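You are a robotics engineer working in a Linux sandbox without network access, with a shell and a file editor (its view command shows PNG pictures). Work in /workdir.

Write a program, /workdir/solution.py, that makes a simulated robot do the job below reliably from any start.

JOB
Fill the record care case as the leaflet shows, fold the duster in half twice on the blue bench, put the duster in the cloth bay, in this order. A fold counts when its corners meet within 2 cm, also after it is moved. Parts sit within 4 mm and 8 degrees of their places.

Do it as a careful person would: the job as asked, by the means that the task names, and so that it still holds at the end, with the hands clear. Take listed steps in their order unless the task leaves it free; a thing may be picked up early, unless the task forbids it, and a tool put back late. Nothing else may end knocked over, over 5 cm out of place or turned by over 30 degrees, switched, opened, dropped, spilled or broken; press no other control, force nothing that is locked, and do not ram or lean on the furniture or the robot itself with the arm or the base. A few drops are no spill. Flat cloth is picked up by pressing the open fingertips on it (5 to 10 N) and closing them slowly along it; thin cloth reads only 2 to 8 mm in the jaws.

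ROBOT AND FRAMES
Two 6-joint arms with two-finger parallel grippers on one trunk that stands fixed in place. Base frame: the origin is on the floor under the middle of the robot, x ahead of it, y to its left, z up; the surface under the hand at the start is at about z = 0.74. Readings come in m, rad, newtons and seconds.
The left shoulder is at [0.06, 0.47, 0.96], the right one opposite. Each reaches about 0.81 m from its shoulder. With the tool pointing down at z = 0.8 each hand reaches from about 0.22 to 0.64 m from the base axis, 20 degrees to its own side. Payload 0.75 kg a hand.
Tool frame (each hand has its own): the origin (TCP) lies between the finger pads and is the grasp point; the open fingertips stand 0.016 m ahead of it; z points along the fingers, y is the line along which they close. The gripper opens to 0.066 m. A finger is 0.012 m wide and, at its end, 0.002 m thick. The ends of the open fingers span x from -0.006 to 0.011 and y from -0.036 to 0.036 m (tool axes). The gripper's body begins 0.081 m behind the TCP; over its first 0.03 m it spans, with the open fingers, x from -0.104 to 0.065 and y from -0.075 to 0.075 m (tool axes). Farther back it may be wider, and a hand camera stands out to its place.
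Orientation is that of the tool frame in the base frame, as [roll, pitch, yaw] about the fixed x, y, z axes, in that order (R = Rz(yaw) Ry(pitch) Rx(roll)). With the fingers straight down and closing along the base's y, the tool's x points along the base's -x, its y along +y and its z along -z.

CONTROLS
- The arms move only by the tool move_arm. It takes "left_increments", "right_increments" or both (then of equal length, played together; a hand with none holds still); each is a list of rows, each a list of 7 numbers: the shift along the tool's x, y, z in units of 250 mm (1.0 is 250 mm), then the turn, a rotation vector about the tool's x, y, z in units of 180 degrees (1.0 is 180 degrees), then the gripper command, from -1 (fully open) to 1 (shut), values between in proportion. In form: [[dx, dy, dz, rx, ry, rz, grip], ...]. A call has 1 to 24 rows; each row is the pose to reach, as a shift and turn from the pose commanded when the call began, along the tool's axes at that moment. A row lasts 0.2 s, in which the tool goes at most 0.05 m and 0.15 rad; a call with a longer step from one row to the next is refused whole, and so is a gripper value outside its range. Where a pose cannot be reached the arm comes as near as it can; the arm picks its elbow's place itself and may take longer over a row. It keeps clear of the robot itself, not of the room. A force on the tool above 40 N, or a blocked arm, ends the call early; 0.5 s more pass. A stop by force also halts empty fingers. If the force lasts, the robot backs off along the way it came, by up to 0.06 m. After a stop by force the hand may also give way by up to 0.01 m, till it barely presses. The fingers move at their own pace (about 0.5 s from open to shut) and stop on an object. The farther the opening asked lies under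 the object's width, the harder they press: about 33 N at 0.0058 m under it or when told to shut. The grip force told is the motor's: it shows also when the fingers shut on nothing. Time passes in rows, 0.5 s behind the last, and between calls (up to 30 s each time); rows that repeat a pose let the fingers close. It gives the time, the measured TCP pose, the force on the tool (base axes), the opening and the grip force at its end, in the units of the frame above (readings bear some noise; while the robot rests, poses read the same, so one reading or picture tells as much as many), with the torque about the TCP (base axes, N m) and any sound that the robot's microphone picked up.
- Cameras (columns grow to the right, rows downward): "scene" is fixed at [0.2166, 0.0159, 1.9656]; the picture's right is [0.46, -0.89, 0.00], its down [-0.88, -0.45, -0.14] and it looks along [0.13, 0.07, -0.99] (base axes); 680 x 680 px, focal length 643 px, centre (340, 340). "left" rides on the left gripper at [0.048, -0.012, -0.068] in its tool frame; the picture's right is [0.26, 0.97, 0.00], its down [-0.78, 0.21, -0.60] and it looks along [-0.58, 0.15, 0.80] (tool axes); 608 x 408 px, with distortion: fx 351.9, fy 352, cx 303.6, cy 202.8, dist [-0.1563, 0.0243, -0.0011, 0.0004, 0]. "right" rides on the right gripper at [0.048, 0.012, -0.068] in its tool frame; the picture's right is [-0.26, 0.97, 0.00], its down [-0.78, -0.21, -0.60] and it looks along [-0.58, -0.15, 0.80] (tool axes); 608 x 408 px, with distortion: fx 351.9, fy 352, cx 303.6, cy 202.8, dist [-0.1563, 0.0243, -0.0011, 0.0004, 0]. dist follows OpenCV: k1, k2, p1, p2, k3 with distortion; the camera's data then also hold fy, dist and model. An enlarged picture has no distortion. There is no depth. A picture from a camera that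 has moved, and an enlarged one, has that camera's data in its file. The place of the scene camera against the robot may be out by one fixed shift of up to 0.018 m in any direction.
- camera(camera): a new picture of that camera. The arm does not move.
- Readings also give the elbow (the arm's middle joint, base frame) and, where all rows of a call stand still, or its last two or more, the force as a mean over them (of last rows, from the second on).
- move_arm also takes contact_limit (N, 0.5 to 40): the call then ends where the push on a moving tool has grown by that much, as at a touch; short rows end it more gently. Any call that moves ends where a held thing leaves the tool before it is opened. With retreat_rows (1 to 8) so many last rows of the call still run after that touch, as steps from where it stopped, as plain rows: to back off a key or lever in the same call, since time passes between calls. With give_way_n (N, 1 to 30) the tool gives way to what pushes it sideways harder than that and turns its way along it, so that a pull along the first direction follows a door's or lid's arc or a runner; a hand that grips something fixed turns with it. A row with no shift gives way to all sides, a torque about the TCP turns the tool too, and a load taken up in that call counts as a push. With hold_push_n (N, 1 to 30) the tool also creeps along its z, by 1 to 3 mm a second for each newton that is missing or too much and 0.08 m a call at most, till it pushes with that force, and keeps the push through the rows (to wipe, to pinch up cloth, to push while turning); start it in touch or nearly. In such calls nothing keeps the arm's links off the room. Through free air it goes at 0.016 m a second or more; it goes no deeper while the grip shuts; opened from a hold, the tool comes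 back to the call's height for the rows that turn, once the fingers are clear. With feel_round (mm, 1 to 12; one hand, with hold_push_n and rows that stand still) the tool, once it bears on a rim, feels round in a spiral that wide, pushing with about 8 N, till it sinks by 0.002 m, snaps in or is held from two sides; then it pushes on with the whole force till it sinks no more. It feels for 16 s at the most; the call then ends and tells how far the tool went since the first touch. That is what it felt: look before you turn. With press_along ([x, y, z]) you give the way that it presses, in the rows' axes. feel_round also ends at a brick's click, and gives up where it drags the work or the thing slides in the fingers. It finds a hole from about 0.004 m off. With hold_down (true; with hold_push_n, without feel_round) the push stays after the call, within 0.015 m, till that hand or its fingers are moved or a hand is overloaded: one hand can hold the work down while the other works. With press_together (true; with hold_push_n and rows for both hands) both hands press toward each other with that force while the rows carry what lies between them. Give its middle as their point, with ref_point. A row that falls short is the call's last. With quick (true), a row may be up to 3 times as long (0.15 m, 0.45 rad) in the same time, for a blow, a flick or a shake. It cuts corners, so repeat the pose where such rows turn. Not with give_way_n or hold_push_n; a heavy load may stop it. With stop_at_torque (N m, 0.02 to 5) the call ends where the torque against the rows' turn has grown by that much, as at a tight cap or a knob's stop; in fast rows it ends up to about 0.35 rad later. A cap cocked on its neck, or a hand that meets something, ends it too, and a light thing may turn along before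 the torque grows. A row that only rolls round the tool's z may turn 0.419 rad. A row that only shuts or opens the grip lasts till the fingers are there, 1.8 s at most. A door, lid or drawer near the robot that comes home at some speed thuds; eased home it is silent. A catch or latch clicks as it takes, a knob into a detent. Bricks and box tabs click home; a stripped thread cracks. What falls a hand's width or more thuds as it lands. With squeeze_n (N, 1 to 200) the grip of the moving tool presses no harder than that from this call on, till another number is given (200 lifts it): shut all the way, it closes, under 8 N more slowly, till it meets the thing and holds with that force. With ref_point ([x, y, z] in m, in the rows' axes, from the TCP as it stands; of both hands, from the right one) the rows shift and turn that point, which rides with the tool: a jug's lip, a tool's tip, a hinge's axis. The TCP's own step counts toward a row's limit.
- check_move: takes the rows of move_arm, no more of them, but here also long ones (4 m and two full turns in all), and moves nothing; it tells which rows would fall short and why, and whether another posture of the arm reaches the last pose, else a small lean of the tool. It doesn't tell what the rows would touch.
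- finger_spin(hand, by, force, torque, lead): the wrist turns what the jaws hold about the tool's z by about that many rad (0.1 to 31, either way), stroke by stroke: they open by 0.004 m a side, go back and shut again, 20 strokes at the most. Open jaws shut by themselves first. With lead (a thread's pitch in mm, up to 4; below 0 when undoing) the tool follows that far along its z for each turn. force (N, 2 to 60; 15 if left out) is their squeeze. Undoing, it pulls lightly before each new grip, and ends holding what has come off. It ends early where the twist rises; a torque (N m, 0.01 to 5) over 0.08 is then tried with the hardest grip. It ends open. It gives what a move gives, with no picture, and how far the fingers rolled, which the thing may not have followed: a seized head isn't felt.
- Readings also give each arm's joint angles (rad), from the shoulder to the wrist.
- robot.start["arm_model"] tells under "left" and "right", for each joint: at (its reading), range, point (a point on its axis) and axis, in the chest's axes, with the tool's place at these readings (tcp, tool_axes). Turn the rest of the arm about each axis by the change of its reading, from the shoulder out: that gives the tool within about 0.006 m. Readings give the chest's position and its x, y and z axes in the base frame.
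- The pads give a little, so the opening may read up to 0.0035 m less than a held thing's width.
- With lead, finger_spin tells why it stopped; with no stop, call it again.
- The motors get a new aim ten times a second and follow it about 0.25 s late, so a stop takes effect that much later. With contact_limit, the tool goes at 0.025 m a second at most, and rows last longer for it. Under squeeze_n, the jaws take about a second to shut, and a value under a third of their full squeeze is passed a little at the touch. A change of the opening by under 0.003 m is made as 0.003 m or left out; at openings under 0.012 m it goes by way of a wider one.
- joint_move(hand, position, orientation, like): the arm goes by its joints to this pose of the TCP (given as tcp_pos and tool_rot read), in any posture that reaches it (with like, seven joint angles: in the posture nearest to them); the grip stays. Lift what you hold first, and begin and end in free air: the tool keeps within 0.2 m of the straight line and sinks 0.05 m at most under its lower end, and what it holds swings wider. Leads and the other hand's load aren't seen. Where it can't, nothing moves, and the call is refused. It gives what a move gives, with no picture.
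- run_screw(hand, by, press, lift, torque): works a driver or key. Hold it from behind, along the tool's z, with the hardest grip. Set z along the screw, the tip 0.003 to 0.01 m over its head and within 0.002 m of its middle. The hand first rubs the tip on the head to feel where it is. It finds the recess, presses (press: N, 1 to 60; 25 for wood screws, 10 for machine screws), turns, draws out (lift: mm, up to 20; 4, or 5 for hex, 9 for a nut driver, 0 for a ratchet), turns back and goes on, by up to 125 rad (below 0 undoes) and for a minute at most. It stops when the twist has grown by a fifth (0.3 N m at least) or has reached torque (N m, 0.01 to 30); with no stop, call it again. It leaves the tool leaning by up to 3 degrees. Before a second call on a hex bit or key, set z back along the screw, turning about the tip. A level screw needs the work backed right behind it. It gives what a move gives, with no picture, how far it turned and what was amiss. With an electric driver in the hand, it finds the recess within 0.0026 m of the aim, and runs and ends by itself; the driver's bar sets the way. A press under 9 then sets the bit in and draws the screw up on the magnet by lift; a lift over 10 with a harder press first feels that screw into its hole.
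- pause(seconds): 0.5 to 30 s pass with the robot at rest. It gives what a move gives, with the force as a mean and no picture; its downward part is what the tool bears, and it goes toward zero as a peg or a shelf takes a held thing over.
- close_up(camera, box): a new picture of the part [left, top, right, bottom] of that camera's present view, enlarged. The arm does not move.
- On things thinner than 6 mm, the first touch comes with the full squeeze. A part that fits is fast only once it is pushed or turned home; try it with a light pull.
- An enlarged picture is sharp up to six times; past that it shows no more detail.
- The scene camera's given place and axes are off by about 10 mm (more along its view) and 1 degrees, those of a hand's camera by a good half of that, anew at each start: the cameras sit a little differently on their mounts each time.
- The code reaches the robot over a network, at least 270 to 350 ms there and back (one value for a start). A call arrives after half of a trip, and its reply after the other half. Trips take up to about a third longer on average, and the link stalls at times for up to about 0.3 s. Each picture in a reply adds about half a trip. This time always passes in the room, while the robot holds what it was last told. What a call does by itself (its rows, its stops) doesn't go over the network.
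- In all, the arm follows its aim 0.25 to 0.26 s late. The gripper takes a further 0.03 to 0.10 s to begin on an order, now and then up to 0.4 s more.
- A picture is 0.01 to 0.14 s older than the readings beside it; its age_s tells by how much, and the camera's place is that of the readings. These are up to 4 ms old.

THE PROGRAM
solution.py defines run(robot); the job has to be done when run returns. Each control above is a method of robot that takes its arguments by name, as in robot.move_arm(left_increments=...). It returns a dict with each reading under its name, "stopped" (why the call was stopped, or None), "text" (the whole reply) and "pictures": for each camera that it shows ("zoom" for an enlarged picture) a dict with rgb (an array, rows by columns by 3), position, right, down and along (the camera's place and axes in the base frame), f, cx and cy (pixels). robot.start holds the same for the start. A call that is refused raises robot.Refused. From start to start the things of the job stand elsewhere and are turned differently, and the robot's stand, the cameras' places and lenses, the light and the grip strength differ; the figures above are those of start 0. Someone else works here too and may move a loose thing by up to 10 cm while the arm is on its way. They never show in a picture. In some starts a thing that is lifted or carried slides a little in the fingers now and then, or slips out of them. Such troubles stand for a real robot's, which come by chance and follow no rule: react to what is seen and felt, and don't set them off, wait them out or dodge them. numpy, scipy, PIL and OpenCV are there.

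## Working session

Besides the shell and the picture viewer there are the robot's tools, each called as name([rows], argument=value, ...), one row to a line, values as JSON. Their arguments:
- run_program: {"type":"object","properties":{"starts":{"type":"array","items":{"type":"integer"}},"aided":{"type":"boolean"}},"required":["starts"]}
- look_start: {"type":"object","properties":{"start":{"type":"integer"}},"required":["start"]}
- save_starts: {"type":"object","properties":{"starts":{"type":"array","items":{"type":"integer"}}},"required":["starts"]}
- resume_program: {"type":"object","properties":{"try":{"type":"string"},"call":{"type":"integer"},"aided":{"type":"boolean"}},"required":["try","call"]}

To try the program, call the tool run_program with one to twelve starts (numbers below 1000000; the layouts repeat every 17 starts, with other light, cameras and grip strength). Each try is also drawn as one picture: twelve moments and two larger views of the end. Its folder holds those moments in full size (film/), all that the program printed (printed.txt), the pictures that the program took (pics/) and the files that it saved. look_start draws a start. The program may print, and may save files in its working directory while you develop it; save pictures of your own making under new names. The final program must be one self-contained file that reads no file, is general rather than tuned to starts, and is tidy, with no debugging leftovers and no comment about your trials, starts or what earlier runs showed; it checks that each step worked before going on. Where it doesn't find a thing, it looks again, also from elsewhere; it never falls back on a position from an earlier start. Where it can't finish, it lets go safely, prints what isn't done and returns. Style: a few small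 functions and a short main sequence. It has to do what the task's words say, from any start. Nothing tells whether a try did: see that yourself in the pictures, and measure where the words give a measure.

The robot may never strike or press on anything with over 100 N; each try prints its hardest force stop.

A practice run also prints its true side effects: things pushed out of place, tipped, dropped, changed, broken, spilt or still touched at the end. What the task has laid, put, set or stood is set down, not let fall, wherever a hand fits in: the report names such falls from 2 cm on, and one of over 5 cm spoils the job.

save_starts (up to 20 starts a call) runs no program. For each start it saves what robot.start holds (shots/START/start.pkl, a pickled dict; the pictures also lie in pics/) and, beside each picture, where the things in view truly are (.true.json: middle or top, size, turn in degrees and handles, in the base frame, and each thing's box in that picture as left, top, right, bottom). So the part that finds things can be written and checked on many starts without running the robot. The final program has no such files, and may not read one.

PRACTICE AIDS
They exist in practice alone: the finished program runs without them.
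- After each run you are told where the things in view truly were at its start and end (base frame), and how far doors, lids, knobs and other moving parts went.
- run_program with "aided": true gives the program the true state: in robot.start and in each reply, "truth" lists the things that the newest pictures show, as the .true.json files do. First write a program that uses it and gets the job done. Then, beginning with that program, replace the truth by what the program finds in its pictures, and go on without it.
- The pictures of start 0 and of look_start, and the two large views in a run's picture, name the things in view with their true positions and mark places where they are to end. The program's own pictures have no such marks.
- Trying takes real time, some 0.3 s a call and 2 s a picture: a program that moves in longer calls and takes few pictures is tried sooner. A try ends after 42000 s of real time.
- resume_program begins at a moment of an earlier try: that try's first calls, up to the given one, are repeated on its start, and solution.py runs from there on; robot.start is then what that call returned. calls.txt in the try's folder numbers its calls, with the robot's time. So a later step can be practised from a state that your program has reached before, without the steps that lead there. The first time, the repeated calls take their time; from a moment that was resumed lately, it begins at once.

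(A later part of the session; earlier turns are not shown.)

```bash
cd /workdir && cat src/30_arm.py src/35_scene.py
```

```text
# ---------------------------------------------------------------- the arms

UPPER, FORE, HAND, CRANK = np.hypot(0.05955, 0.3), 0.3, 0.1997, np.arctan2(0.05955, 0.3)
OPEN = 0.066
SAFE = BENCH + 0.16
MOUNTS = {"left": pose((0.0476, -0.0125, -0.0677), (-0.5435, -0.4178, 1.2642)),
          "right": pose((0.0475, 0.0125, -0.0668), (-0.4484, -0.5820, 1.7592))}
GIVE = np.array([0, 3.7, 3, 6, 10, 0]) / 1000  # of the joints, in rad for a newton metre
ERROR_SIGMA = np.repeat([0.015, 0.05, 0.02, 0.02, 0.004, 0.007], 3)


def forward(q):
    """Tool pose from the shoulder for six joint angles."""
    upper = pose(turn=(0, 0, q[0])) @ pose(turn=(0, q[1] + CRANK, 0)) @ pose((0, 0, UPPER), (0, q[2] - CRANK, 0))
    return upper @ pose((0, 0, FORE), (0, 0, q[3])) @ pose(turn=(0, q[4], 0)) @ pose((0, 0, HAND), (0, 0, q[5]))


def backward(T):
    """Joint angles for a tool pose from the shoulder; the elbow stays a little bent where it is out of reach."""
    wrist = T[:3, 3] - HAND * T[:3, 2]
    bend = np.arccos(np.clip((wrist @ wrist - UPPER ** 2 - FORE ** 2) / (2 * UPPER * FORE), -1, 0.96))
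    waist = np.arctan2(wrist[1], wrist[0])
    lean = np.arctan2(np.hypot(*wrist[:2]), wrist[2]) - np.arctan2(FORE * np.sin(bend), UPPER + FORE * np.cos(bend))
    M = (pose(turn=(0, 0, waist)) @ pose(turn=(0, lean + bend, 0))).T @ T
    return np.array([waist, lean - CRANK, bend + CRANK, np.arctan2(M[1, 2], M[0, 2]),
                     np.arccos(np.clip(M[2, 2], -1, 1)), np.arctan2(M[2, 1], -M[2, 0])])


def moments(q, load):
    """Torque on the shoulder from the arm and its load, and on the elbow and the wrist from the load alone."""
    elbow = UPPER * np.sin(q[1] + CRANK)
    wrist, reach = elbow + FORE * np.sin(q[1] + q[2]), np.hypot(*forward(q)[:2, 3])
    return np.array([0, 8 * elbow + 7.9 * wrist + (3.4 + load) * reach, load * (reach - elbow), 0, load * (reach - wrist), 0])


def friction_lead(q, direction, load):
    """How far the joints' aim has to lie from q to hold them there (direction 0) or to move them on (+-1)."""
    torque = moments(q, load)
    band = (3, 12.5, 7.5, 1.5, 4.5, 2.5) + torque * (0, 1.2, 0.5, 0, 2, 0)
    return band * direction / 1000 - GIVE * torque - (0, 0, 0.005, 0, 0, 0)


def sweep(start, end, pace=1.0):
    """A path on which all joints turn evenly."""
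    count = int(np.abs((end - start) / (0.07, 0.1, 0.13, 0.12, 0.12, 0.12)).max() / pace) + 1
    return [start + (end - start) * (k + 1) / count for k in range(count)]


def finger_corners(opening, side):
    """Corners of the wedge that holds one finger, in the tool frame."""
    tip = grid((-0.006, 0.011), (0, 0.003), (0.016,))
    root = grid((-0.031, 0.035), (0, 0.032), (-0.052,))
    return (np.vstack([tip, root]) + (0, opening / 2, 0)) * (1, side, 1)


class Arm:
    """One arm, moved and read in the room frame."""

    def __init__(self, robot, side):
        self.robot, self.side = robot, side
        self.shoulder = pose(np.add(robot.start["arm_model"][side]["point"][1], robot.start["chest position"]))
        self.errors = np.zeros(18)  # joint offsets, then shift and turn of the arm's foot and of its camera
        self.trim = np.zeros(6)  # what the joints need on top of their lead, as learnt at the present spot
        self.bench = None  # the bench's colour in its camera
        self.grip, self.load = OPEN, 0.0
        self.read(robot.start)
        self.aim = self.told

    def read(self, reply):
        turn = Rotation.from_euler("xyz", reply[self.side + "_tool_rot"]).as_rotvec()
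        self.told = pose(reply[self.side + "_tcp_pos"], turn)
        self.opening = reply[self.side + "_opening"]
        self.force = np.array(reply[self.side + "_force"])

    @property
    def q(self):
        return backward(inv(self.shoulder) @ self.told)

    @property
    def T(self):
        return self.place(self.q)

    @property
    def foot(self):
        """The shoulder's place in the room frame."""
        return self.shoulder @ pose(self.errors[6:9], self.errors[9:12])

    def place(self, q):
        return self.foot @ forward(q + self.errors[:6])

    def joints(self, T):
        return backward(inv(self.foot) @ T) - self.errors[:6]

    def reaches(self, T):
        q = self.joints(T)
        return abs(q[0]) < 1.5 and -0.6 < q[1] < 1.19 and 0.55 < q[2] < 2.65 and abs(q[3]) < 1.7 and 0.3 < q[4] < 2.1 and abs(q[5]) < 2.9

    def eye(self, told):
        """True pose of the hand camera from the pose told with a picture."""
        mount = MOUNTS[self.side]
        q = backward(inv(self.shoulder) @ told @ inv(mount))
        return self.place(q) @ pose(self.errors[12:15], self.errors[15:]) @ mount

    def look(self):
        view = View(self.robot.camera(camera=self.side)["pictures"][self.side])
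        self.told = view.told @ inv(MOUNTS[self.side])
        view.T, view.bench = self.eye(view.told), view.bench if self.bench is None else self.bench
        for side in (-1, 1):
            corners = finger_corners(self.opening, side)
            share = np.linspace(0, 1, 8)[:, None, None, None]
            points = (corners[:4, None] * (1 - share) + corners[None, 4:] * share).reshape(-1, 3)
            pixels = view.project(apply(self.T, points)).astype(np.int32)
            cv2.fillConvexPoly(view.hidden, cv2.convexHull(pixels), 1)
        return view

    def jump(self, T):
        """Go through free air by the robot's own planning, which also sets the aim anew."""
        self.aim = self.shoulder @ forward(self.joints(T))
        angles = Rotation.from_matrix(self.aim[:3, :3]).as_euler("xyz")
        check([self], self.robot.joint_move(hand=self.side, position=self.aim[:3, 3].tolist(), orientation=angles.tolist()))

    def row(self, aim):
        return [*(twist(inv(self.aim) @ aim) / np.repeat([0.25, np.pi], 3)).tolist(), float(1 - 2 * self.grip / OPEN)]

    def lead(self, q, direction):
        return q + friction_lead(q, direction, self.load) + self.trim

    def leads(self, path, rest):
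        """Joint aims that lead each joint along a path against its friction; at rest the lead is taken off."""
        steps = np.diff([self.q] + path, axis=0)
        steps += 0.3 * (path[-1] - self.q) * (len(path) < 9)
        aims = [self.lead(q, np.clip(step / 0.0008, -1, 1)) for q, step in zip(path, steps)]
        return aims + [aims[-1]] * 2 + [self.lead(path[-1], 0)] if rest else aims

    def follow(self, path, rest=True):
        play({self: self.leads(path, rest)})

    def line(self, start, goal, step):
        gap = twist(inv(start) @ goal)
        count = int(max(np.linalg.norm(gap[:3]) / step, np.linalg.norm(gap[3:]) / 0.11)) + 1
        return [self.joints(blend(start, goal, (k + 1) / count)) for k in range(count)]

    def move(self, *goals, step=0.03, rest=True):
        """Go straight from pose to pose."""
        self.follow([q for leg in zip((self.T, *goals), goals) for q in self.line(*leg, step)], rest)

    def lower(self, start, goal, step=0.002):
        """Come from start to goal in one steady move, as small corrections stick and jump; gives what it is off."""
        self.follow(self.line(self.T, start, 0.008) + self.line(start, goal, step))
        return (self.T - goal)[:3, 3]

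    def settle(self, start, goal, tolerance, tries=3):
        """Come down like that through free air, learning the joints' friction, till it ends near enough."""
        for _ in range(tries):
            off = self.lower(start, goal, 0.003)
            self.trim = self.trim + np.clip(0.6 * (self.joints(goal) - self.q), -0.006, 0.006)
            if np.linalg.norm(off * (1, 1, 0.6)) < tolerance:
                return

    def swing(self, goal):
        """Go to a pose high above the bench by turning all joints evenly."""
        self.follow(sweep(self.q, self.joints(goal)))

    def stay(self, grips, **options):
        """Keep the aim while the jaws go through these openings."""
        self.grip = grips[-1]
        rows = [[0.0] * 6 + [float(1 - 2 * grip / OPEN)] for grip in grips]
        check([self], self.robot.move_arm(**{self.side + "_increments": rows}, **options))

    def parking(self, aside=0.24):
        out = np.sign(self.shoulder[1, 3])
        return tool(self.shoulder[:3, 3] + (0.2, aside * out, 0.04), 0.6 * out)


def check(arms, reply):
    """Take the readings of a call. One that ended early leaves the arms resting where they got to."""
    for arm in arms:
        arm.read(reply)
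    if reply["stopped"] or "out of reach" in reply["text"]:
        for arm in arms:
            arm.aim = arm.shoulder @ forward(arm.lead(arm.q, 0))
        raise Retry(reply["stopped"] or "out of reach")


def play(aims):
    """Play each arm's list of joint aims as rows, all in step."""
    rows = {arm: [arm.aim] for arm in aims}
    for angles in zip(*aims.values()):
        legs = {arm: (rows[arm][-1], arm.shoulder @ forward(q)) for arm, q in zip(aims, angles)}
        steps = np.array([twist(inv(start) @ end) for start, end in legs.values()]).reshape(-1, 2, 3)
        count = int((np.linalg.norm(steps, axis=-1) / (0.047, 0.14)).max()) + 1
        for arm, leg in legs.items():
            rows[arm] += [blend(*leg, (k + 1) / count) for k in range(count)]
    for first in range(1, max(map(len, rows.values()), default=0), 24):
        batch = {arm: poses[first:first + 24] for arm, poses in rows.items()}
        check(batch, arm.robot.move_arm(**{arm.side + "_increments": [arm.row(T) for T in batch[arm]] for arm in batch}))
        for arm in batch:
            arm.aim = batch[arm][-1]


def viewpoints(arm, case, count):
    """Poses from which the hand camera sees the case, as unlike in their joint angles as can be."""
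    mount, options = MOUNTS[arm.side][:3, 3], []
    middle, sight = apply(case, (0, -0.07, FOAM)), unit(np.array([-0.42, mount[1], 0.9]))
    for yaw, tilt, roll in product(np.radians(np.arange(-120, 121, 10)), np.arange(-0.45, 0.7, 0.18), (-0.35, 0, 0.35)):
        turned = tool((0, 0, 0), yaw, tilt) @ pose(turn=roll * sight)
        for distance in np.arange(0.22, 0.8, 0.06):
            T = pose(middle - apply(turned, mount + distance * sight)) @ turned
            if 0.25 < T[0, 3] < middle[0] + 0.1 and SAFE < T[2, 3] < SAFE + 0.2 and arm.reaches(T) and arm.joints(T)[4] < 1.9:
                options.append((distance + 0.1 * abs(tilt + 0.2), T))
    if len(options) < count:
        raise Unfinished("the %s hand has no view of the case" % arm.side)
    options.sort(key=lambda option: option[0])
    poses = [T for cost, T in options if cost < options[0][0] + 0.18]
    angles, chosen = np.array([arm.joints(T) for T in poses]) * (2, 3, 2, 1.5, 1.5, 0.6), [0]
    while len(chosen) < count:
        chosen.append(np.linalg.norm(angles[:, None] - angles[chosen], axis=-1).min(1).argmax())
    order = [chosen.pop(0)]
    while chosen:
        order.append(chosen.pop(np.linalg.norm(angles[chosen] - angles[order[-1]], axis=1).argmin()))
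    return [poses[k] for k in order]


def solve_errors(arm, case, sightings):
    """Set the arm's errors to those that best explain how its camera saw the case."""
    def misfit(errors):
        arm.errors = errors
        gaps = [root @ twist(inv(arm.eye(told) @ seen) @ case) for told, seen, root in sightings]
        return np.r_[np.ravel(gaps), errors / ERROR_SIGMA]

    arm.errors = least_squares(misfit, arm.errors, loss="soft_l1", f_scale=3, x_scale=ERROR_SIGMA, max_nfev=12).x


def sight_case(view, guess):
    """The case as the camera sees it, with the weight of that sighting; None if it is not found."""
    seen, share, information = fit_case(view, guess)
    if share < 0.7:
        return None
    spread = np.linalg.inv(information + np.eye(6)) + np.diag(np.repeat([1.5e-4, 4e-4], 3) ** 2)
    return view.told, inv(view.T) @ seen, np.linalg.cholesky(np.linalg.inv(spread)).T


def calibrate(arm, case, count=8):
    """Find the arm's errors from pictures of the case."""
    views, sightings = [], []
    for T in viewpoints(arm, case, count):
        with suppress(Retry):
            arm.swing(T)
        views.append(arm.look())
        guess = case if len(sightings) > 2 else match_case(views[-1], case[:2, 3], 0.09, heading(case) + np.arange(-0.2, 0.21, 0.05))
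        sightings += filter(None, [sight_case(views[-1], guess)])
        if sightings:
            solve_errors(arm, case, sightings)
    for view in views:
        view.T = arm.eye(view.told)
    sightings = list(filter(None, [sight_case(view, case) for view in views]))
    if len(sightings) < 5:
        raise Unfinished("the %s hand's camera did not find the case" % arm.side)
    solve_errors(arm, case, sightings)
    arm.bench = np.median([view.bench for view in views], axis=0)
    arm.swing(arm.parking())
    arm.jump(arm.parking())


# ---------------------------------------------------------------- what stands where

SURE, LIKELY = 1.1, 0.85  # least match for a part to count as seen: anywhere, and where it is expected
UPRIGHT = np.cos(np.radians(8))


def hide(view, points, hidden=1):
    """Mark what lies in and just round these points' outline as not seen, or as seen."""
    pixels = np.clip(view.project(points.reshape(-1, 3)), -3000, 3000).astype(np.int32)
    hull = cv2.convexHull(pixels)
    cv2.fillConvexPoly(view.hidden, hull, hidden)
    cv2.polylines(view.hidden, [hull], True, hidden, 5 if hidden else 13)


def without(view, places):
    """A copy of the view in which these parts are blanked out."""
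    other = copy(view)
    other.hidden = view.hidden.copy()
    for part, T in places.items():
        hide(other, apply(T, part.mesh))
    return other


def blue_map(view, xs, ys):
    """Where the view shows the bare bench, on a grid."""
    pixels = view.project(lift(grid(xs, ys), BENCH)).reshape(len(xs), len(ys), 2)
    return ((np.abs(view.tints(pixels)) < (0.08, 0.08, 0.4)).all(-1) & view.shows(pixels)).astype(np.uint8)


def bench_edge(view, case):
    """How far ahead of the robot the bench begins."""
    xs = np.arange(0.1, 0.5, 0.002)
    blue = cv2.morphologyEx(blue_map(view, xs, case[1, 3] + np.arange(-0.2, 0.7, 0.004)), cv2.MORPH_OPEN, np.ones((7, 5)))
    return np.quantile(xs[blue.argmax(0)][blue.any(0)], 0.7)


class Scene:
    """The case, the parts and the leaflet, as the fixed camera shows them once it is levelled on the case."""

    def __init__(self, robot):
        self.robot, self.places, self.duster = robot, {}, None
        self.whole = View(robot.camera(camera="scene")["pictures"]["scene"])
        guess = match_case(self.whole, (0.45, -0.1), 0.45, np.radians(np.arange(-180, 180, 4)))
        view = self.zoom(guess[:3, 3], 0.23)
        seen, share, _ = fit_case(view, guess, sigma=(0.02, 0.02, 0.02, 0.02, 0.02, 0.1))
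        if share < 0.6:
            raise Unfinished("the case was not found")
        self.case = flat(seen[0, 3], seen[1, 3], BENCH, heading(seen))
        self.whole.T = self.case @ inv(seen) @ view.T
        self.edge = bench_edge(self.whole, self.case)

    def zoom(self, point, half):
        """An enlarged picture of what lies within half of a point."""
        size = np.array(self.whole.rgb.shape[1::-1])
        reach = min(half * self.whole.focal[0] / np.linalg.norm(point - self.whole.T[:3, 3]), size.min() / 2 - 2)
        middle = np.clip(self.whole.project(np.asarray(point)), reach, size - reach)
        box = np.r_[middle - reach, middle + reach].round().astype(int).tolist()
        view = View(self.robot.close_up(camera="scene", box=box)["pictures"]["zoom"])
        view.T = self.whole.T
        return view

    def pocket(self, part):
        return self.case @ flat(*POCKETS[part.name][0], FLOOR, np.pi / 2)

    def seated(self, part):
        if part not in self.places:
            return False
        off = inv(self.pocket(part)) @ self.places[part]
        return np.linalg.norm(off[:3, 3]) < 0.0035 and off[2, 2] > UPRIGHT and (part.round or np.cos(part.symmetry * heading(off)) > 0.85)

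    def find_case(self, view):
        """Follow the case if it has been moved, with the parts in it."""
        planar, before = (0.01, 0.01, 1e-5, 1e-5, 1e-5, 0.05), self.case
        case, share, _ = fit_case(without(view, self.places), before, planar, (6, 4, 2.5, 1.5))
        if share < 0.6:
            guess = match_case(view, before[:2, 3], 0.16, heading(before) + np.radians(np.arange(-60, 61, 3)))
            case, share, _ = fit_case(view, guess, planar)
        if share < 0.4:
            raise Unfinished("the case was not found")
        self.case = case
        for part, T in self.places.items():
            if support(before, T[:3, 3]) > BENCH:
                self.places[part] = case @ inv(before) @ T

    def find_leaflet(self, view):
        """The outline of the leaflet on the bench: the largest patch of paper beyond the case."""
        cell, self.leaflet = 0.004, None
        xs, ys = np.arange(0.3, 1.0, cell), self.case[1, 3] + np.arange(-0.6, 0.6, cell)
        points = lift(grid(xs, ys), BENCH)
        pixels = view.project(points).reshape(len(xs), len(ys), 2)
        tints = view.tints(pixels)
        paper = (tints[..., 2] > 0.25) & (np.abs(tints[..., :2] - (0.2, -0.25)) < (0.1, 0.15)).all(-1) & view.shows(pixels)
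        paper &= (outside(CASE, 0.04, apply(inv(self.case), points)) > 0).reshape(paper.shape)
        paper = cv2.morphologyEx(paper.astype(np.uint8), cv2.MORPH_CLOSE, np.ones((3, 3)))
        cv2.drawContours(paper, cv2.findContours(paper, cv2.RETR_EXTERNAL, cv2.CHAIN_APPROX_NONE)[0], -1, 1, -1)
        paper = cv2.morphologyEx(paper, cv2.MORPH_OPEN, cv2.getStructuringElement(cv2.MORPH_ELLIPSE, (13, 13)))
        patches = cv2.findContours(paper, cv2.RETR_EXTERNAL, cv2.CHAIN_APPROX_NONE)[0]
        if patches:
            self.leaflet = ConvexHull(max(patches, key=cv2.contourArea)[:, 0, ::-1] * cell + (xs[0], ys[0])).equations

    def find_bare(self, view):
        """Spots with nothing but blue bench round them."""
        cell = 0.004
        xs, ys = np.arange(0.2, 0.75, cell), self.case[1, 3] + np.arange(-0.5, 0.5, cell)
        blue = cv2.erode(blue_map(view, xs, ys), np.ones((21, 21)), borderValue=0)
        self.bare = lift(grid(xs[::6], ys[::6]), BENCH)[blue[::6, ::6].ravel() > 0]

    def off_leaflet(self, points):
        return np.ones(len(points)) if self.leaflet is None else (lift(points[:, :2], 1) @ self.leaflet.T).max(1)

    def find_part(self, view, part):
        """Its pose, looked for where it was, then upright elsewhere, then toppled; None if it is not seen."""
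        others = {other: T for other, T in self.places.items() if other is not part}

        def free(points):
            gaps = [np.linalg.norm(points[:, :2] - apply(T, other.middle)[:2], axis=1) - 0.015 for other, T in others.items()]
            return np.min(gaps + [self.off_leaflet(points)], axis=0) > 0

        def fit(T):
            sunk = T[2, 2] > 0.9 and within(TRAY, apply(inv(self.case), T[:3, 3])) > 0 and T[2, 3] < BENCH + FOAM - 0.003
            return fit_part(view, part.sunk() if sunk else part, T, 0.001 if sunk else 0.006)

        if self.seated(part) and fit(self.places[part])[1] > LIKELY:
            return self.places[part]
        fits = [fit(self.places[part])] if part in self.places else []
        for upright in (True, False):
            if not any(match > SURE for _, match in fits):
                fits += map(fit, search_part(view, part, self.case, free, upright))
        T, match = max(fits, key=lambda pair: pair[1], default=(None, 0))
        expected = part in self.places and np.linalg.norm((T - self.places[part])[:3, 3]) < 0.008
        return T if match > (LIKELY if expected else SURE) else None

    def find_parts(self, view, parts):
        """Note where these parts are; gives those that the view does not show."""
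        missing = []
        for part in parts:
            T = self.find_part(view, part)
            if T is None:
                missing.append(part)
            else:
                self.places[part] = T
        return missing

    def clearance(self, points, ignore=()):
        """The least distance from these points to the case's walls, the leaflet and the parts."""
        local = apply(inv(self.case), points)
        walls = np.max([outside(CASE, 0, local), within(TRAY, local), within(BAY, local), local[:, 2] - RIM], axis=0)
        gaps = [walls.min(), (self.off_leaflet(points) + 0.3 * local[:, 2]).min() - 0.008]
        return min(gaps + [part.distance(apply(inv(T), points)).min() for part, T in self.places.items() if part not in ignore])
```

```bash
cd /workdir && cat src/40_plan.py src/50_pack.py
```

```text
# ---------------------------------------------------------------- planning a move

EASE = 0.003  # how far each finger opens to let go
PAD = np.array([0.0025, 0, 0.016])  # between the fingertips
BODY = np.vstack([  # the undersides of the rail, the motor and the camera, in the tool frame
    grid(np.linspace(-0.03, 0.034, 7), np.linspace(-0.075, 0.075, 15), [-0.065]),
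    grid(np.linspace(-0.105, -0.04, 7), np.linspace(-0.075, 0.075, 15), [-0.081]),
    grid([-0.105, 0.065], np.linspace(-0.075, 0.075, 15), [-0.081, -0.11]),
    grid([0.045, 0.056, 0.067], np.linspace(-0.025, 0.025, 5), [-0.066])])


@cache
def hand_points(opening):
    """Points all over the gripper, in the tool frame."""
    points = [BODY]
    for share in np.linspace(0, 1, 11) ** 1.3:
        half = np.array([0.0085 + 0.0215 * share, 0.0015 + 0.0125 * share])
        ring = np.vstack([outline(half, 0, 0.007)[0], grid((-1, 1), (-1, 1)) * half]) + (PAD[0], opening / 2 + half[1])
        points += [lift(ring * (1, side), PAD[2] - 0.061 * share) for side in (-1, 1)]
    return np.vstack(points)


def hand_room(scene, T, opening, part):
    """How far the gripper at T stays from everything but this part."""
    points = apply(T, hand_points(round(opening, 3)))
    return min(scene.clearance(points, [part]), points[:len(BODY), 2].min() - BENCH - FLOOR)


def crowding(room):
    return np.inf if room < 0.0015 else 60 * max(0.009 - room, 0) + 2 * max(0.03 - room, 0)


def strain(arm, T):
    """How awkward it is for the arm to work at T and above it."""
    if not (arm.reaches(T) and arm.reaches(raised(T, 0.05))):
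        return np.inf
    q = arm.joints(T)
    return 0.1 * q[3] ** 2 + 0.02 * q[5] ** 2 + max(0.95 - q[2], 0) + max(0.7 - q[2], 0) + max(0.6 - q[4], 0)


def effort(arm, T, part):
    """How hard it is for the shoulder to lift the part at T."""
    torque = moments(arm.joints(T) + arm.errors[:6], part.load)[1]
    return np.inf if torque > 11.2 else max(torque - 10.2, 0)


Grasp = namedtuple("Grasp", "cost arm T opening held")  # held: the part in the tool frame once the jaws are shut
Move = namedtuple("Move", "cost part grasp goal put")  # put: the step that takes it to its goal


def grasp_pose(part, place, yaw, tilt, along, low):
    """Tool pose with the fingertips no lower than low over the part's foot."""
    touch = min(0.008, (part.band[1] - low) / 2)
    height = low + touch * np.cos(tilt) + 0.0085 * abs(np.sin(tilt))
    return tool(apply(place, (along, 0, height)), yaw, tilt) @ pose((0, 0, touch) - PAD)


def grasps(scene, arms, part, direct, lifting=True):
    """The ways to take a part where it stands, the best first. As they shut, the jaws turn it by the skew."""
    place, found = scene.places[part], []
    alongs = (0, -0.014, 0.014, -0.027, 0.027) if part.long else (0,)
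    skews = (0,) if part.round else (0, -0.15, 0.15) if direct else (0, -0.15, 0.15, -0.3, 0.3, -0.45, 0.45)
    low = part.band[0] if direct or part.band[0] > 0.015 else part.band[0] - 0.005
    for arm, turn, along, skew in product(arms, range(part.symmetry), alongs, skews):
        yaw, known = heading(place) + 2 * np.pi * turn / part.symmetry, len(found)
        for tilt in np.arange(0, 0.5 if direct else 0.92, 0.06):
            T = grasp_pose(part, place, yaw + skew, tilt, along, low)
            cost = strain(arm, T) + tilt + 1.2 * abs(skew) + 10 * abs(along) + (effort(arm, T, part) if lifting else 0)
            for gap in (0.009, 0.0055) if cost < np.inf and len(found) < known + 6 else ():
                opening = min(part.width / np.cos(skew) + 0.035 * abs(np.tan(skew)) + 2 * gap, OPEN)
                room = hand_room(scene, T, opening, part)
                if room > 0.003:
                    held = inv(grasp_pose(part, place, yaw, tilt, along, low)) @ place
                    found.append(Grasp(cost + crowding(room) + 40 * (0.009 - gap), arm, T, opening, held))
    return sorted(found, key=lambda grasp: grasp.cost)


def best_move(scene, part, options, goals, limit, put):
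    """The best grasp and pose to set the part down at, below a limit of cost; goals are pairs of cost and pose."""
    best = Move(limit, part, None, None, put)
    for grasp, (cost, goal) in product(options[:40], goals):
        cost += grasp.cost
        if cost < best.cost and np.linalg.norm(goal[:2, 3] - grasp.arm.foot[:2, 3]) < 0.76:
            T = goal @ inv(grasp.held)
            cost += strain(grasp.arm, T) + effort(grasp.arm, T, part)
            cost += crowding(hand_room(scene, T, part.width + 2 * EASE, part)) if cost < best.cost else 0
            best = Move(cost, part, grasp, goal, put) if cost < best.cost else best
    return best


def best_drag(scene, arms, part):
    """The best way to slide a part that is too heavy to lift where it stands toward the arm."""
    place, best = scene.places[part], Move(-0.008, part, None, None, drag)
    body = apply(place, part.mesh[:, ::3].reshape(-1, 3))
    for grasp, angle in product(grasps(scene, arms, part, False, False)[:24], np.arange(-1.2, 1.21, 0.15)):
        inward = np.r_[grasp.arm.foot[:2, 3] - place[:2, 3], 0]
        awkward = 0.005 * grasp.cost + 0.02 * max(1 - grasp.arm.joints(grasp.T)[2], 0)
        for length in np.arange(0.01, 0.2, 0.01):
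            shift = pose(apply(flat(0, 0, 0, angle), length * unit(inward)))
            room = min(hand_room(scene, shift @ grasp.T, part.width + 2 * EASE, part), scene.clearance(apply(shift, body), [part]) - 0.004)
            if room < 0.006 or not grasp.arm.reaches(shift @ grasp.T):
                break
            awkward = max(awkward, 0.012 - room)
            cost = awkward + 0.05 * length + max(np.linalg.norm(inward - shift[:3, 3]), 0.56) - np.linalg.norm(inward)
            best = Move(cost, part, grasp, shift @ place, drag) if cost < best.cost else best
    return best


def turned(place, count):
    return [place @ flat(0, 0, 0, 2 * np.pi * k / count) for k in range(count)]


def resting_places(scene, arms, part):
    """Free places in the bay and on the bench, cheapest where the arm next to the pockets can take the part well."""
    shoulder = min((arm.foot[:2, 3] for arm in arms), key=lambda s: np.linalg.norm(s - scene.pocket(part)[:2, 3]))
    bay = apply(scene.case, lift(grid(*[np.linspace(-0.054, 0.054, 5)] * 2) + BAY[0], FLOOR))
    spots, in_bay = [], within(BAY, apply(inv(scene.case), scene.places[part][:3, 3])) > 0
    for spot in scene.bare if in_bay else np.vstack([bay, scene.bare]):
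        room = scene.clearance(spot[None] + (0, 0, 0.005), [part]) - part.size
        far = np.linalg.norm(spot[:2] - shoulder)
        way = np.linalg.norm(spot[:2] - scene.places[part][:2, 3])
        if room > 0.012 and way > 0.04 and 0.33 < far < 0.65:
            spots.append((8 * max(0.05 - room, 0) + 6 * max(far - 0.54, 0) + way + 0.3 * (spot[2] > BENCH), spot))
    return [(cost, T) for cost, spot in sorted(spots, key=lambda spot: spot[0]) for T in turned(pose(spot), 18)]


def in_the_way(scene, arms, part):
    """The loose part that stands most in the way: of the best grasp on this one, or else in the bay."""
    alone = copy(scene)
    alone.places = {other: T for other, T in scene.places.items() if other is part or scene.seated(other)}
    options, others = grasps(alone, arms, part, False, False), set(scene.places) - set(alone.places)
    if not (options and others):
        raise Unfinished("the %s is out of reach" % part.name)
    needed = apply(scene.case, [(*BAY[0], RIM)]) if grasps(scene, arms, part, False) else apply(options[0].T, hand_points(OPEN))
    return min(others, key=lambda other: other.distance(apply(inv(scene.places[other]), needed)).min())


def plan_move(scene, arms, part):
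    """The next move: the part to its pocket, else to a better place, else one that is in its way to another place."""
    pockets = [(0, T) for T in turned(scene.pocket(part), part.symmetry)]
    direct = best_move(scene, part, grasps(scene, arms, part, True), pockets, np.inf, insert)
    for _ in range(3):
        if direct.cost < 1.0:
            return direct
        moves = [best_drag(scene, arms, part)] if part.load > 2 and support(scene.case, scene.places[part][:3, 3]) == BENCH else []
        moves += [best_move(scene, part, grasps(scene, arms, part, False), resting_places(scene, arms, part), direct.cost - 0.5, set_down), direct]
        for move in moves:
            if move.grasp:
                return move
        part = in_the_way(scene, arms, part)
    raise Unfinished("there is no room for the hand at the %s" % part.name)


# ---------------------------------------------------------------- packing the case

SLIDE = 0.02  # room under a carried part, as it may slide down in the fingers
TURNS = (0, 0.4, -0.4, 0.8, -0.8, 1.3)  # of the hand, to look from other sides


def travel(scene, arm, goal, part=None, held=None):
    """Go to a pose, up, across and down, no higher than it takes to pass over everything."""
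    points = hand_points(round(arm.grip if part is None else part.width, 3))
    if part is not None:
        points = np.vstack([points, apply(held, part.mesh[::2, ::3]).reshape(-1, 3)])
    start, pace, arm.trim = arm.T, 1 / (1 + 0.5 * arm.load), np.zeros(6)
    room = 0.012 if part is None else SLIDE
    for level in BENCH + np.arange(0.015, 0.25, 0.012):
        ends = [raised(T, max(level - apply(T, points)[:, 2].min(), 0)) for T in (start, goal)]
        path = sweep(*map(arm.joints, ends), pace)
        between = [arm.place(q) for q in np.linspace(arm.joints(ends[0]), path[-1], int(3 * len(path) * pace) + 2)]
        if all(scene.clearance(cloud, [part]) > room and cloud[:, 2].min() > BENCH + room for cloud in (apply(T, points) for T in between)):
            break
    arm.follow(arm.line(start, ends[0], 0.015 * pace) + path + arm.line(ends[1], goal, 0.015 * pace))


def persist(step, *arguments):
    """Do a step that can be taken up again from wherever an arm was stopped."""
    for _ in range(3):
        with suppress(Retry):
            return step(*arguments)
    raise Unfinished("an arm is held up")


def park(scene, arm):
    persist(travel, scene, arm, arm.parking())
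    arm.jump(arm.parking())


def look_at(scene, arm, point, distance, turn):
    """A view of a point between the open fingertips, from as nearly above as the hand gets; None if it cannot."""
    mount, arm.grip = MOUNTS[arm.side][:3, 3], OPEN
    for tilt in np.arange(-0.25, 0.9, 0.05):
        turned = tool((0, 0, 0), bearing(point - arm.foot[:3, 3]) + turn, tilt)
        T = pose(point - apply(turned, mount + distance * unit(PAD - mount))) @ turned
        if arm.reaches(T) and arm.joints(T)[2] > 0.7:
            persist(travel, scene, arm, T)
            return arm.look()
    return None


def survey(scene, arms):
    """Look where everything stands; what the fixed camera does not show is looked for with the hands' cameras."""
    middle = apply(scene.case, (0.15, 0, 0))
    view = scene.zoom(middle, 0.38)
    scene.find_case(view)
    scene.find_leaflet(view)
    scene.find_bare(view)
    missing = scene.find_parts(view, PARTS)
    for turn, arm in product(TURNS, arms):
        if missing and (view := look_at(scene, arm, middle, 0.42, turn)):
            missing = scene.find_parts(view, missing)
            park(scene, arm)
    if missing:
        raise Unfinished("the %s was not found" % missing[0].name)


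def see_part(scene, arm, part, guess):
    """The part on its surface as the hand camera sees it now."""
    T, match = fit_part(arm.look(), part, guess, 0.004, rise=0.001)
    if match < LIKELY or np.linalg.norm(T[:3, 3] - guess[:3, 3]) > 0.008:
        raise Retry("the %s is not where it was" % part.name)
    return T


def see_held(view, arm, part, held):
    """The part in the tool frame, also where it has slid up or down in the fingers."""
    view, points = without(view, {}), apply(held, part.mesh).reshape(-1, 3)
    hide(view, apply(arm.T, points[np.abs(points[:, 1]) < part.width / 2 + 0.002]), 0)
    tilt = 0.06 if part.long else 0.015
    steady = fit_part(view, part, arm.T @ held, 0.002, tilt, rise=0.001)
    slides = [fit_part(view, part, raised(arm.T @ held, z), 0.0015, tilt, rise=0.003) for z in np.arange(-0.02, 0.01, 0.004)]
    slid = max(slides, key=lambda fit: fit[1])
    return inv(arm.T) @ (slid if slid[1] > steady[1] + 0.15 else steady)[0]


def see_case(scene, view, guess, places):
    """The case as the hand camera sees it now, if enough of it shows beside these parts."""
    view = without(view, places)
    if len(edge_pixels(view, case_edges, guess)[0]) < 60:
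        return guess
    case, share, _ = fit_case(view, guess, (0.003, 0.003, 0.002, 0.006, 0.006, 0.01), (12, 8, 5, 3, 2, 2))
    if share < 0.5:
        raise Retry("the case is not where it was")
    return case


def see_seated(view, part, home):
    """A part that was let go in its pocket: there, unless it clearly stands higher or askew."""
    settled = fit_part(view, part.sunk(), home, 0.002, 0.02, rise=0.0005)
    perches = [fit_part(view, part.sunk(), raised(home, z), 0.002, 0.1, rise=0.002) for z in (0.004, 0.008, DEPTH)]
    T, match = max(perches, key=lambda fit: fit[1])
    return T if match > settled[1] + 0.15 and (T[2, 3] > home[2, 3] + 0.0035 or T[2, 2] < UPRIGHT) else home


def take(scene, part, grasp):
    """Shut the jaws on a part, looking at it again on the way."""
    arm, place = grasp.arm, scene.places[part]
    relative, arm.grip = inv(place) @ grasp.T, grasp.opening
    rise = apply(place, part.mesh)[..., 2].max() + 0.012 - apply(grasp.T, hand_points(OPEN))[:, 2].min()
    backs = [pose(rise * (np.array([0, 0, 1]) - share * np.r_[grasp.T[:2, 2], 0])) for share in (1, 0.5, 0)]
    back = max(backs, key=lambda back: min(hand_room(scene, blend(np.eye(4), back, k) @ grasp.T, grasp.opening, part) for k in (0.3, 0.6, 1)).clip(max=0.007))
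    travel(scene, arm, back @ grasp.T)
    seen = see_part(scene, arm, part, place)
    T = raised(seen, place[2, 3] - seen[2, 3]) @ relative
    arm.settle(back @ T, blend(np.eye(4), back, 0.7) @ T, 0.002)
    arm.settle(blend(np.eye(4), back, 0.7) @ T, T, 0.0018)
    arm.stay([part.width + 0.004, 0, 0, 0])
    if abs(arm.opening - part.width) > 0.005:
        raise Retry("the jaws missed the %s" % part.name)
    arm.load = part.load
    return inv(arm.T) @ T @ grasp.held


def let_go(scene, arm, part):
    arm.load = 0.0
    arm.follow([arm.q])
    arm.stay([part.width + 2 * EASE] * 3)
    arm.move(raised(arm.T, 0.035), step=0.008)


def set_down(scene, arm, part, held, goal):
    """Stand the held part on the bench or in the bay."""
    travel(scene, arm, raised(goal, SLIDE) @ inv(held), part, held)
    T = goal @ inv(see_held(arm.look(), arm, part, held))
    arm.lower(raised(T, 0.012), raised(T, -0.001))
    scene.places[part] = goal
    let_go(scene, arm, part)


def drag(scene, arm, part, held, goal):
    """Slide the held part over the bench."""
    arm.load = part.load / 2
    try:
        arm.move(pose(np.r_[(goal - arm.T @ held)[:2, 3], 0]) @ arm.T, step=0.004)
    finally:
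        scene.places[part] = arm.T @ held
    let_go(scene, arm, part)


def nearest_turn(part, goal, T):
    """The goal, turned about its axis as much like T as the part's shape allows."""
    turn, step = heading(inv(goal) @ T), 2 * np.pi / part.symmetry
    return goal @ flat(0, 0, 0, turn if part.round else step * np.round(turn / step))


def shifted(T, ahead, aside, up):
    """The tool pose T shifted on the level, across and along its closing line, and up."""
    left = unit(T[:3, 1] * (1, 1, 0))
    return pose(ahead * np.cross(left, (0, 0, 1)) + aside * left + (0, 0, up)) @ T


def sink(arm, T, bottom):
    """Lower a part into its pocket, from where T has it on the floor; tells whether it went in.

    One that catches with its edge tips in; it is then pushed on toward its lower end.
    """
    if arm.lower(raised(T, DEPTH + 0.01), raised(T, DEPTH - 0.0055))[2] > 0.003:
        return False
    return any(arm.lower(shifted(T, ahead, 0, DEPTH - 0.0055 + abs(ahead)), shifted(T, ahead / 2, 0, bottom))[2] < 0.0035
               for ahead in (0, 0.0025, -0.0025))


def insert(scene, arm, part, held, goal):
    """Bring the held part over its pocket by what the hand camera sees, and feel round till it goes in."""
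    case, local = scene.case, inv(scene.case) @ goal
    others = {other: inv(case) @ T for other, T in scene.places.items() if other is not part}
    travel(scene, arm, raised(goal, DEPTH + SLIDE) @ inv(held), part, held)
    for ahead, aside in np.array([(3, 0), (11, 0), (-6, 0), (3, 9), (3, -9), (3, 0), (19, 0), (-14, 0)]) / 10000:
        view = arm.look()
        held = see_held(view, arm, part, held)
        case = see_case(scene, view, case, {**{other: case @ T for other, T in others.items()}, part: arm.T @ held})
        T = shifted(nearest_turn(part, case @ local, arm.T @ held) @ inv(held), ahead, aside, 0)
        arm.settle(raised(T, DEPTH + 0.015), raised(T, DEPTH + 0.004), 0.0006)
        tips = apply(inv(case) @ T, hand_points(round(part.width, 3)))[:, 2].min()
        if sink(arm, T, max(FOAM + 0.0005 - tips, -0.001)):
            scene.places[part] = goal
            let_go(scene, arm, part)
            view = arm.look()
            case = see_case(scene, view, case, {other: case @ T for other, T in {**others, part: local}.items()})
            scene.places[part] = scene.case @ inv(case) @ see_seated(view, part, case @ local)
            return
        arm.move(raised(T, DEPTH + 0.012), step=0.004)
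    raise Retry("the %s does not go in" % part.name)


def withdraw(scene, arm, part, held):
    """After a step has failed: stand a part that is still held where it was, and let go."""
    if held is not None and arm.grip == 0 and abs(arm.opening - part.width) < 0.005:
        T = scene.places[part] @ inv(held)
        if np.linalg.norm((arm.T - T)[:2, 3]) > 0.008:
            travel(scene, arm, raised(T, SLIDE), part, held)
        arm.move(T, step=0.003)
    let_go(scene, arm, part)


def pack(scene, arms):
    """Put the parts in their pockets, in the order of the leaflet."""
    for _ in range(40):
        survey(scene, arms)
        waiting = [part for part in PARTS if not scene.seated(part)]
        if not waiting:
            return
        move, held = plan_move(scene, arms, waiting[0]), None
        try:
            held = take(scene, move.part, move.grasp)
            move.put(scene, move.grasp.arm, move.part, held, move.goal)
        except Retry:
            persist(withdraw, scene, move.grasp.arm, move.part, held)
        park(scene, move.grasp.arm)
    raise Unfinished("the %s is not in its pocket" % waiting[0].name)
```

```bash
cd /workdir && cat tr.py trc.py e41.py e44.py; cat sc.sh fl.sh sm.sh nt.sh; cat pk.py; cat t42.py
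```

```text
# tracing wrappers
def short(p): return ''.join(w[0] for w in p.name.split())
def mm(v): return (np.asarray(v)*1000).round(1)
def wrap(name,after=None,before=None,owner=None):
    f=getattr(owner,name) if owner else globals()[name]
    def g(*a,**k):
        if before: before(*a,**k)
        r=f(*a,**k)
        if after: after(r,*a,**k)
        return r
    if owner: setattr(owner,name,g)
    else: globals()[name]=g
FITS=KEEP.setdefault('fits',[]); LAST={}
def terr(a,p,T):
    if not a.robot.last.get('truth'): return ''
    t=[t for t in a.robot.last['truth'] if t['name']==p.name]
    if not t: return 'nt'
    if 'W' not in LAST: LAST['W']=KEEP['case']@inv(flat(0.4,-0.355 if thing(a.robot,'blue bench')['top'][1]<0 else -0.155,BENCH))
    c=apply(LAST['W'],t[0]['centre']); e=apply(T,p.middle)-c; y=yaw_tool(a); KEEP.setdefault('truth',[]).append((CLOCK[1],p.name,c,t[0],a.T)); return 'TRUE-ERR',mm(apply(flat(0,0,0,-y),e)).tolist()
def yaw_tool(a): u=np.cross(a.T[:3,1],(0,0,1)); return np.arctan2(u[1],u[0])
def tiltof(T): return np.degrees(np.arccos(np.clip(abs(T[2,2]),0,1))).round(1)
wrap('plan_move',lambda r,S,arms,p: note('PLAN',short(r.part),r.put.__name__,r.grasp.arm.side,'cost %.2f'%r.cost,'tilt',tiltof(r.grasp.T),'at',mm(S.places[r.part][:2,3]),'to',mm(r.goal[:3,3]),'q',np.degrees(r.grasp.arm.joints(r.goal@inv(r.grasp.held))).round()))
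def _fp(r,v,p,T,*a,**k):
    LAST['m']=max(r[1],LAST.get('m',0)) if LAST.get('n')==v.n else r[1]; LAST['n']=v.n
wrap('fit_part',_fp)
wrap('see_part',lambda r,S,a,p,g: (FITS.append((LAST['n'],p.name,r)),note(' see_part',mm((r-g)[:3,3]),'m %.2f'%LAST['m'],*terr(a,p,r))))
wrap('see_held',lambda r,v,a,p,h: (FITS.append((v.n,p.name,a.T@r)),note(' held',mm((a.T@r-a.T@h)[:3,3]),'tilt',tiltof(a.T@r),'m %.2f'%LAST['m'],'open',a.opening,*terr(a,p,a.T@r),'prior',*terr(a,p,a.T@h)[1:])))
wrap('fit_case',lambda r,*a,**k: LAST.update(share=r[1]))
wrap('see_case',lambda r,S,v,g,pl: (FITS.append((v.n,'case',r)),note(' case',mm(apply(r,(0,-0.1,0))-apply(g,(0,-0.1,0))),'tilt',tiltof(r),'share %.2f'%LAST['share'])))
wrap('move',lambda r,a,*g,**k: note('  move',mm((a.T-g[-1])[:3,3]),'z',mm(a.T[2,3]-BENCH),'F',a.force),owner=Arm)
wrap('stay',lambda r,a,g,**k: note('  jaws',mm(g[-1]),mm(a.opening)),owner=Arm)
def _sv(r,S,arms):
    KEEP.setdefault('places',{})[[v.n for v in VIEWS if v.meta['f']>700][-1]]=(S.case,{p.name:T for p,T in S.places.items()})
    note('SURVEY',[(short(p),mm((inv(S.pocket(p))@S.places[p])[:2,3]).tolist()) for p in PARTS if support(S.case,S.places[p][:3,3])>BENCH],'case',mm(S.case[:2,3]),np.degrees(heading(S.case)).round(1))
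wrap('survey',_sv)

wrap('withdraw',before=lambda S,a,p,h: note('RETRY',short(p),repr(sys.exc_info()[1])[:110],'open',a.opening,[f.name for f in traceback.extract_tb(sys.exc_info()[2])][1:4] if sys.exc_info()[2] else ''))
wrap('lower',lambda r,a,s,g,*k,**kw: note('  lower',mm(r),'z',mm(a.T[2,3]-BENCH),'F',a.force),owner=Arm)
wrap('sink',lambda r,*a: note('SINK',r))
def _ss(r,view,part,home):
    s=fit_part(view,part.sunk(),home,0.001,0.02,rise=0.0005); ps=[fit_part(view,part.sunk(),raised(home,z),0.002,0.1,rise=0.002) for z in (0.004,0.008,DEPTH)]; p=max(ps,key=lambda f:f[1])
    FITS.append((view.n,part.name,r)); KEEP.setdefault('seated',[]).append((view.n,part.name,home))
    note('SEATED',short(part),r is home,'m %.2f'%s[1],mm((s[0]-home)[:3,3]),'perch %.2f'%p[1],mm((p[0]-home)[:3,3]),tiltof(p[0]))
wrap('see_seated',_ss)

# tracing wrappers for the cloth
def mm(v): return (np.asarray(v)*1000).round(1)
def mi(v): return str((np.asarray(v)*1000).round().astype(int).tolist()).replace(' ','')
def wrap(name,after=None,before=None,owner=None):
    f=getattr(owner,name) if owner else globals()[name]
    def g(*a,**k):
        if before: before(*a,**k)
        r=f(*a,**k)
        if after: after(r,*a,**k)
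        return r
    if owner: setattr(owner,name,g)
    else: globals()[name]=g
def truth_corners(robot,S): return apply(room(robot,S),np.array(thing(robot,'duster')['own_corners']))
def tcorners(S,label='',half=0.26,at=(0.02,0.26,0)):
    robot=S.robot; v=S.zoom(apply(S.case,at),half)
    if not robot.truth: return
    t=thing(robot,'duster'); c=truth_corners(robot,S); KEEP.setdefault('corners',{})[v.n]=c
    d=np.linalg.norm(c[:,None]-c,axis=-1)*1000
    note('TRUE',label,mi(apply(inv(S.case),c)),'d',d[np.triu_indices(4,1)].round().astype(int),'top',t['top_z']); return c
def variant(n):
    f='/workdir/cache/variant'; k=int(open(f).read()) if os.path.exists(f) else 0; open(f,'w').write(str(k+1)); note('VARIANT',k%n); return k%n
def packed(robot,pat,jump=True):
    S,L,R=resumed(robot,pat); S.places={p:S.pocket(p) for p in PARTS}; S.leaflet=None; S.duster=None
    if jump:
        L.jump(L.parking()); R.jump(R.parking()); S.find_leaflet(S.zoom(apply(S.case,(0.15,0,0)),0.38))
    return S,L,R
def _sd(r,S,a):
    extra=''
    if S.robot.truth:
        c=truth_corners(S.robot,S); d=np.linalg.norm(c[:,None,:2]-r[:,:2],axis=-1); extra='off '+mi(c[:,:2]-r[d.argmin(1),:2])
    note('see',a.side[0],mi(apply(inv(S.case),r)[:,:2]),'spans',mi(spans(r)),extra)
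wrap('see_duster',_sd)
wrap('release',lambda r,S,arms: tcorners(S,'released'))
wrap('pinch',lambda r,S,t,o,p,c=0: note('pinched',[(a.side[0],mm(a.opening).item()) for a in t]))
wrap('press',lambda r,S,t,o,p: note('pressed',[(a.side[0],mi(present_touch(a,0)[:3]-t[a][:3]),'roll',round(a.T[2,1],3),'lean',present_touch(a,0)[4].round(2).item(),a.force[2].round().item()) for a in t]))
wrap('slide',before=lambda S,a,s,g: note('slide',mi(apply(inv(S.case),s[:3])),s[3].round(2),'->',mi(apply(inv(S.case),g[:3])),g[3].round(2)))
wrap('in_bay',lambda r,S,a: (tcorners(S,'END',0.16,(0,0.06,0)),note('IN_BAY',r)))
wrap('release',before=lambda S,arms: sys.exc_info()[1] and note('RETRY cloth',repr(sys.exc_info()[1])[:100],[a.opening for a in arms]))
def which(robot):
    """the run whose log holds the moment that is resumed"""
    import glob
    I=pickle.load(open('/workdir/cache/index.pkl','rb')); I.pop('done'); r=robot.start
    K=np.array([np.r_[k[0]/1000,k[1],k[2]] for k in I]); return list(I.values())[np.linalg.norm(K-np.r_[r['clock']/1000,r['left_tcp_pos'],r['right_tcp_pos']],axis=1).argmin()]
def tips(S,*arms): return [mi(apply(inv(S.case),present_touch(a,0)[:3])) for a in arms]
SC=[]
wrap('fold_twice',before=lambda S,arms: (SC.append(S),note('PACKED')))
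wrap('duster_moved',lambda r,S: r and note('MOVED'))
wrap('give_up',before=lambda a: a.side=='left' and note(traceback.format_exc()))
def _carry(r,routes,*a):
    S=SC and SC[-1]
    if S and S.robot.truth and len(routes)==2 and min(a.T[2,3] for a in routes)>BENCH+0.1:
        S.robot.camera(camera='scene'); note('LIFTED',*tips(S,*routes),mi(apply(inv(S.case),truth_corners(S.robot,S))))
wrap('carry',_carry)
wrap('corner_tip',lambda r,S,a,g,i: note('tip',mi(r-g)))
def _pj(r,S,t,o,p,c=0): [S.robot.close_up(camera=a.side,box=[200,0,500,225]) for a in t]
wrap('pinch',_pj)
def _gr(S,robot,arms):
    KEEP['case']=S.case; note('case',S.case[:3,3],heading(S.case))
    for a in arms: KEEP[a.side]=a.errors; KEEP[a.side+'_bench']=a.bench
wrap('get_ready',_gr)
wrap('stow',lambda r,S,arms: note('DONE'))
run=harness(run)
def main(robot):
    S,L,R=packed(robot,which(robot)); fold_twice(S,[L,R]); stow(S,[L,R]); note('DONE')
run=harness(main)
#!/bin/bash
# sc.sh RUN : cloth summary
for d in /workdir/runs/$1*; do echo "== $(basename $d) packing: $(grep -c PLAN $d/notes.txt) moves, $(grep -c 'SINK False' $d/notes.txt) misses, retries: $(grep 'RETRY' $d/notes.txt | grep -v 'RETRY cloth' | sed -E 's/.*RETRY //; s/Retry\(//; s/ open.*//' | cut -c1-50 | tr '\n' ';')"
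sed -n '/PACKED/,$p' $d/notes.txt | grep -E "^\[.*(PACKED|slide|pinched|TRUE|RETRY|REPLY|IN_BAY|DONE)" | grep -v "left the tool" | awk '/slide/{s=1; printf "slide; "; next} /TRUE/&&s{s=0; next} {print}' | sed -E "s/^\[([0-9]+) [0-9]+\]/\1/; s/TRUE (released|END) .* d /\1 /; s/[(),']//g; s/  +/ /g" | cut -c1-100 | tr '\n' ';'; echo; grep -E "Error|\.Unfinished|\.Retry" $d/notes.txt | cut -c1-150; done
#!/bin/bash
# fl.sh COUNT [regex]: terse cloth lines of the newest runs
for d in $(ls -d /workdir/runs/* | tail -${1:-1}); do echo "== $(basename $d)"; grep -E "${2:-VARIANT|aim|pressed|pinched|LIFTED|TRUE (rel|END)|RETRY|Error|\.Unfinished|\.Retry|REPLY}" $d/notes.txt | grep -v "left the tool\|^  " | sed -E "s/np.float64//g; s/[()']//g; s/, / /g; s/^\[([0-9]+) [0-9]+\]/\1/; s/  +/ /g" | cut -c1-${W:-150}; done
#!/bin/bash
# sm.sh RUN : short summary of every start of a run
for d in /workdir/runs/$1*; do echo "== $(basename $d)"; grep -E "PLAN|SINK False|RETRY|REPLY|Error|\.Unfinished|\.Retry|END|cpu" $d/notes.txt | grep -v "REPLY.*None \['stops" | sed -E 's/ q \[.*//; s/ at \[.*//; s/ cost / /; s/PLAN //; s/ tilt / t/; s/right/R/; s/left/L/; s/^\[([0-9]+) [0-9]+\]/\1/; s/Retry\(//; s/ insert / /; s/.*SINK False/x SINK/' | cut -c1-110 | awk '{k=$2 $3 $4; if (k !~ /RETRY/) k=$2 $3; c[k]++; if (c[k]<=4 || $2=="SINK") printf "%s; ", ($2=="SINK"?"x":$0)}' ; echo; done
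#!/bin/bash
# nt.sh [count] [pattern] : notes of the newest runs
for d in $(ls -d /workdir/runs/* | tail -${1:-1}); do echo == $(basename $d); grep -v "left the tool\|cpu\|^  \|Traceback" $d/notes.txt | grep -E "${2:-.}" | sed 's/np.float64//g' | cut -c1-${W:-170}; done
# pk.py cols height run:n,n ... : montage of the pictures of calls n (harness numbering)
import sys
from tools import *
ims=[];lab=[];H=int(sys.argv[2])
for a in sys.argv[3:]:
    r,ns=a.split(':'); d=rd(r)[-1]; D=load(d); allv=[v['n'] for v in D['views']]
    calls=[l['n'] for l in D['log'] if l['call'] in ('camera','close_up')]
    fs=sorted([f for f in glob.glob(d+'/pics/*.png') if not os.path.basename(f).startswith('000')],key=lambda f:int(os.path.basename(f).split('_')[0]))
    for n in ns.split(','):
        sel=[c for c in calls if int(n.split('-')[0])<=c<=int(n.split('-')[-1])] if '-' in n else [max(c for c in calls if c<=int(n))]
        for c in sel:
            im=cv2.imread(fs[calls.index(c)-len(calls)])[...,::-1]; ims.append(cv2.resize(im,(H*im.shape[1]//im.shape[0],H),interpolation=cv2.INTER_AREA)); lab.append('%s:%d'%(r[:3],c))
mont(ims,int(sys.argv[1]),'v/a.png',labels=lab,scale=1)
from tools import *
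import re,sys
ims=[];lab=[]
for d in sum([rd(p) for p in sys.argv[1:]],[]):
    t=open(d+'/notes.txt').read(); pr=re.findall(r"\[(\d+) \d+\] pressed \[\('r'.*'l'",t)
    if len(pr)<2: continue
    n=int(pr[1]); D=load(d); L,R=arms_of(d); case=D['keep']['case']
    l=[l for l in D['log'] if l['n']==n][0]; R.read(l['r']); tc=present_touch(R,1.57); tip=apply(inv(case),tc[:3])*1000
    k=max(k for k in D['keep']['corners'] if k<n); c=apply(inv(case),D['keep']['corners'][k])*1000
    see=re.findall(r"\[(\d+) \d+\] see r (\[\[.*?\]\])",t); s=np.array(eval([x for m,x in see if int(m)<n][-1]))
    after=re.search(r"\[%d \d+\] pressed.*?pinched \[\('r', ([\d.]+)\), \('l', ([\d.]+).*?TRUE released (\S+) d \[(.*?)\] top (\S+)"%n,t,re.S)
    q=np.array(eval(after[3])); 
    print(d[-11:],n,'tip-truecrease %.1f'%(tip[1]-c[:,1].mean()+149.7),'seen-true %.1f'%(s[:2,1].mean()-c[:,1].mean()+149.7),'lean %.2f yaw %.2f F %.0f roll %.3f'%(tc[4],tc[3],R.force[2],R.T[2,1]),'R',after[1],'L',after[2],'top-bot',(q[1:3,:2].mean(0)-q[[0,3],:2].mean(0)).round(),'max',max(map(int,after[4].split())),after[5])
```

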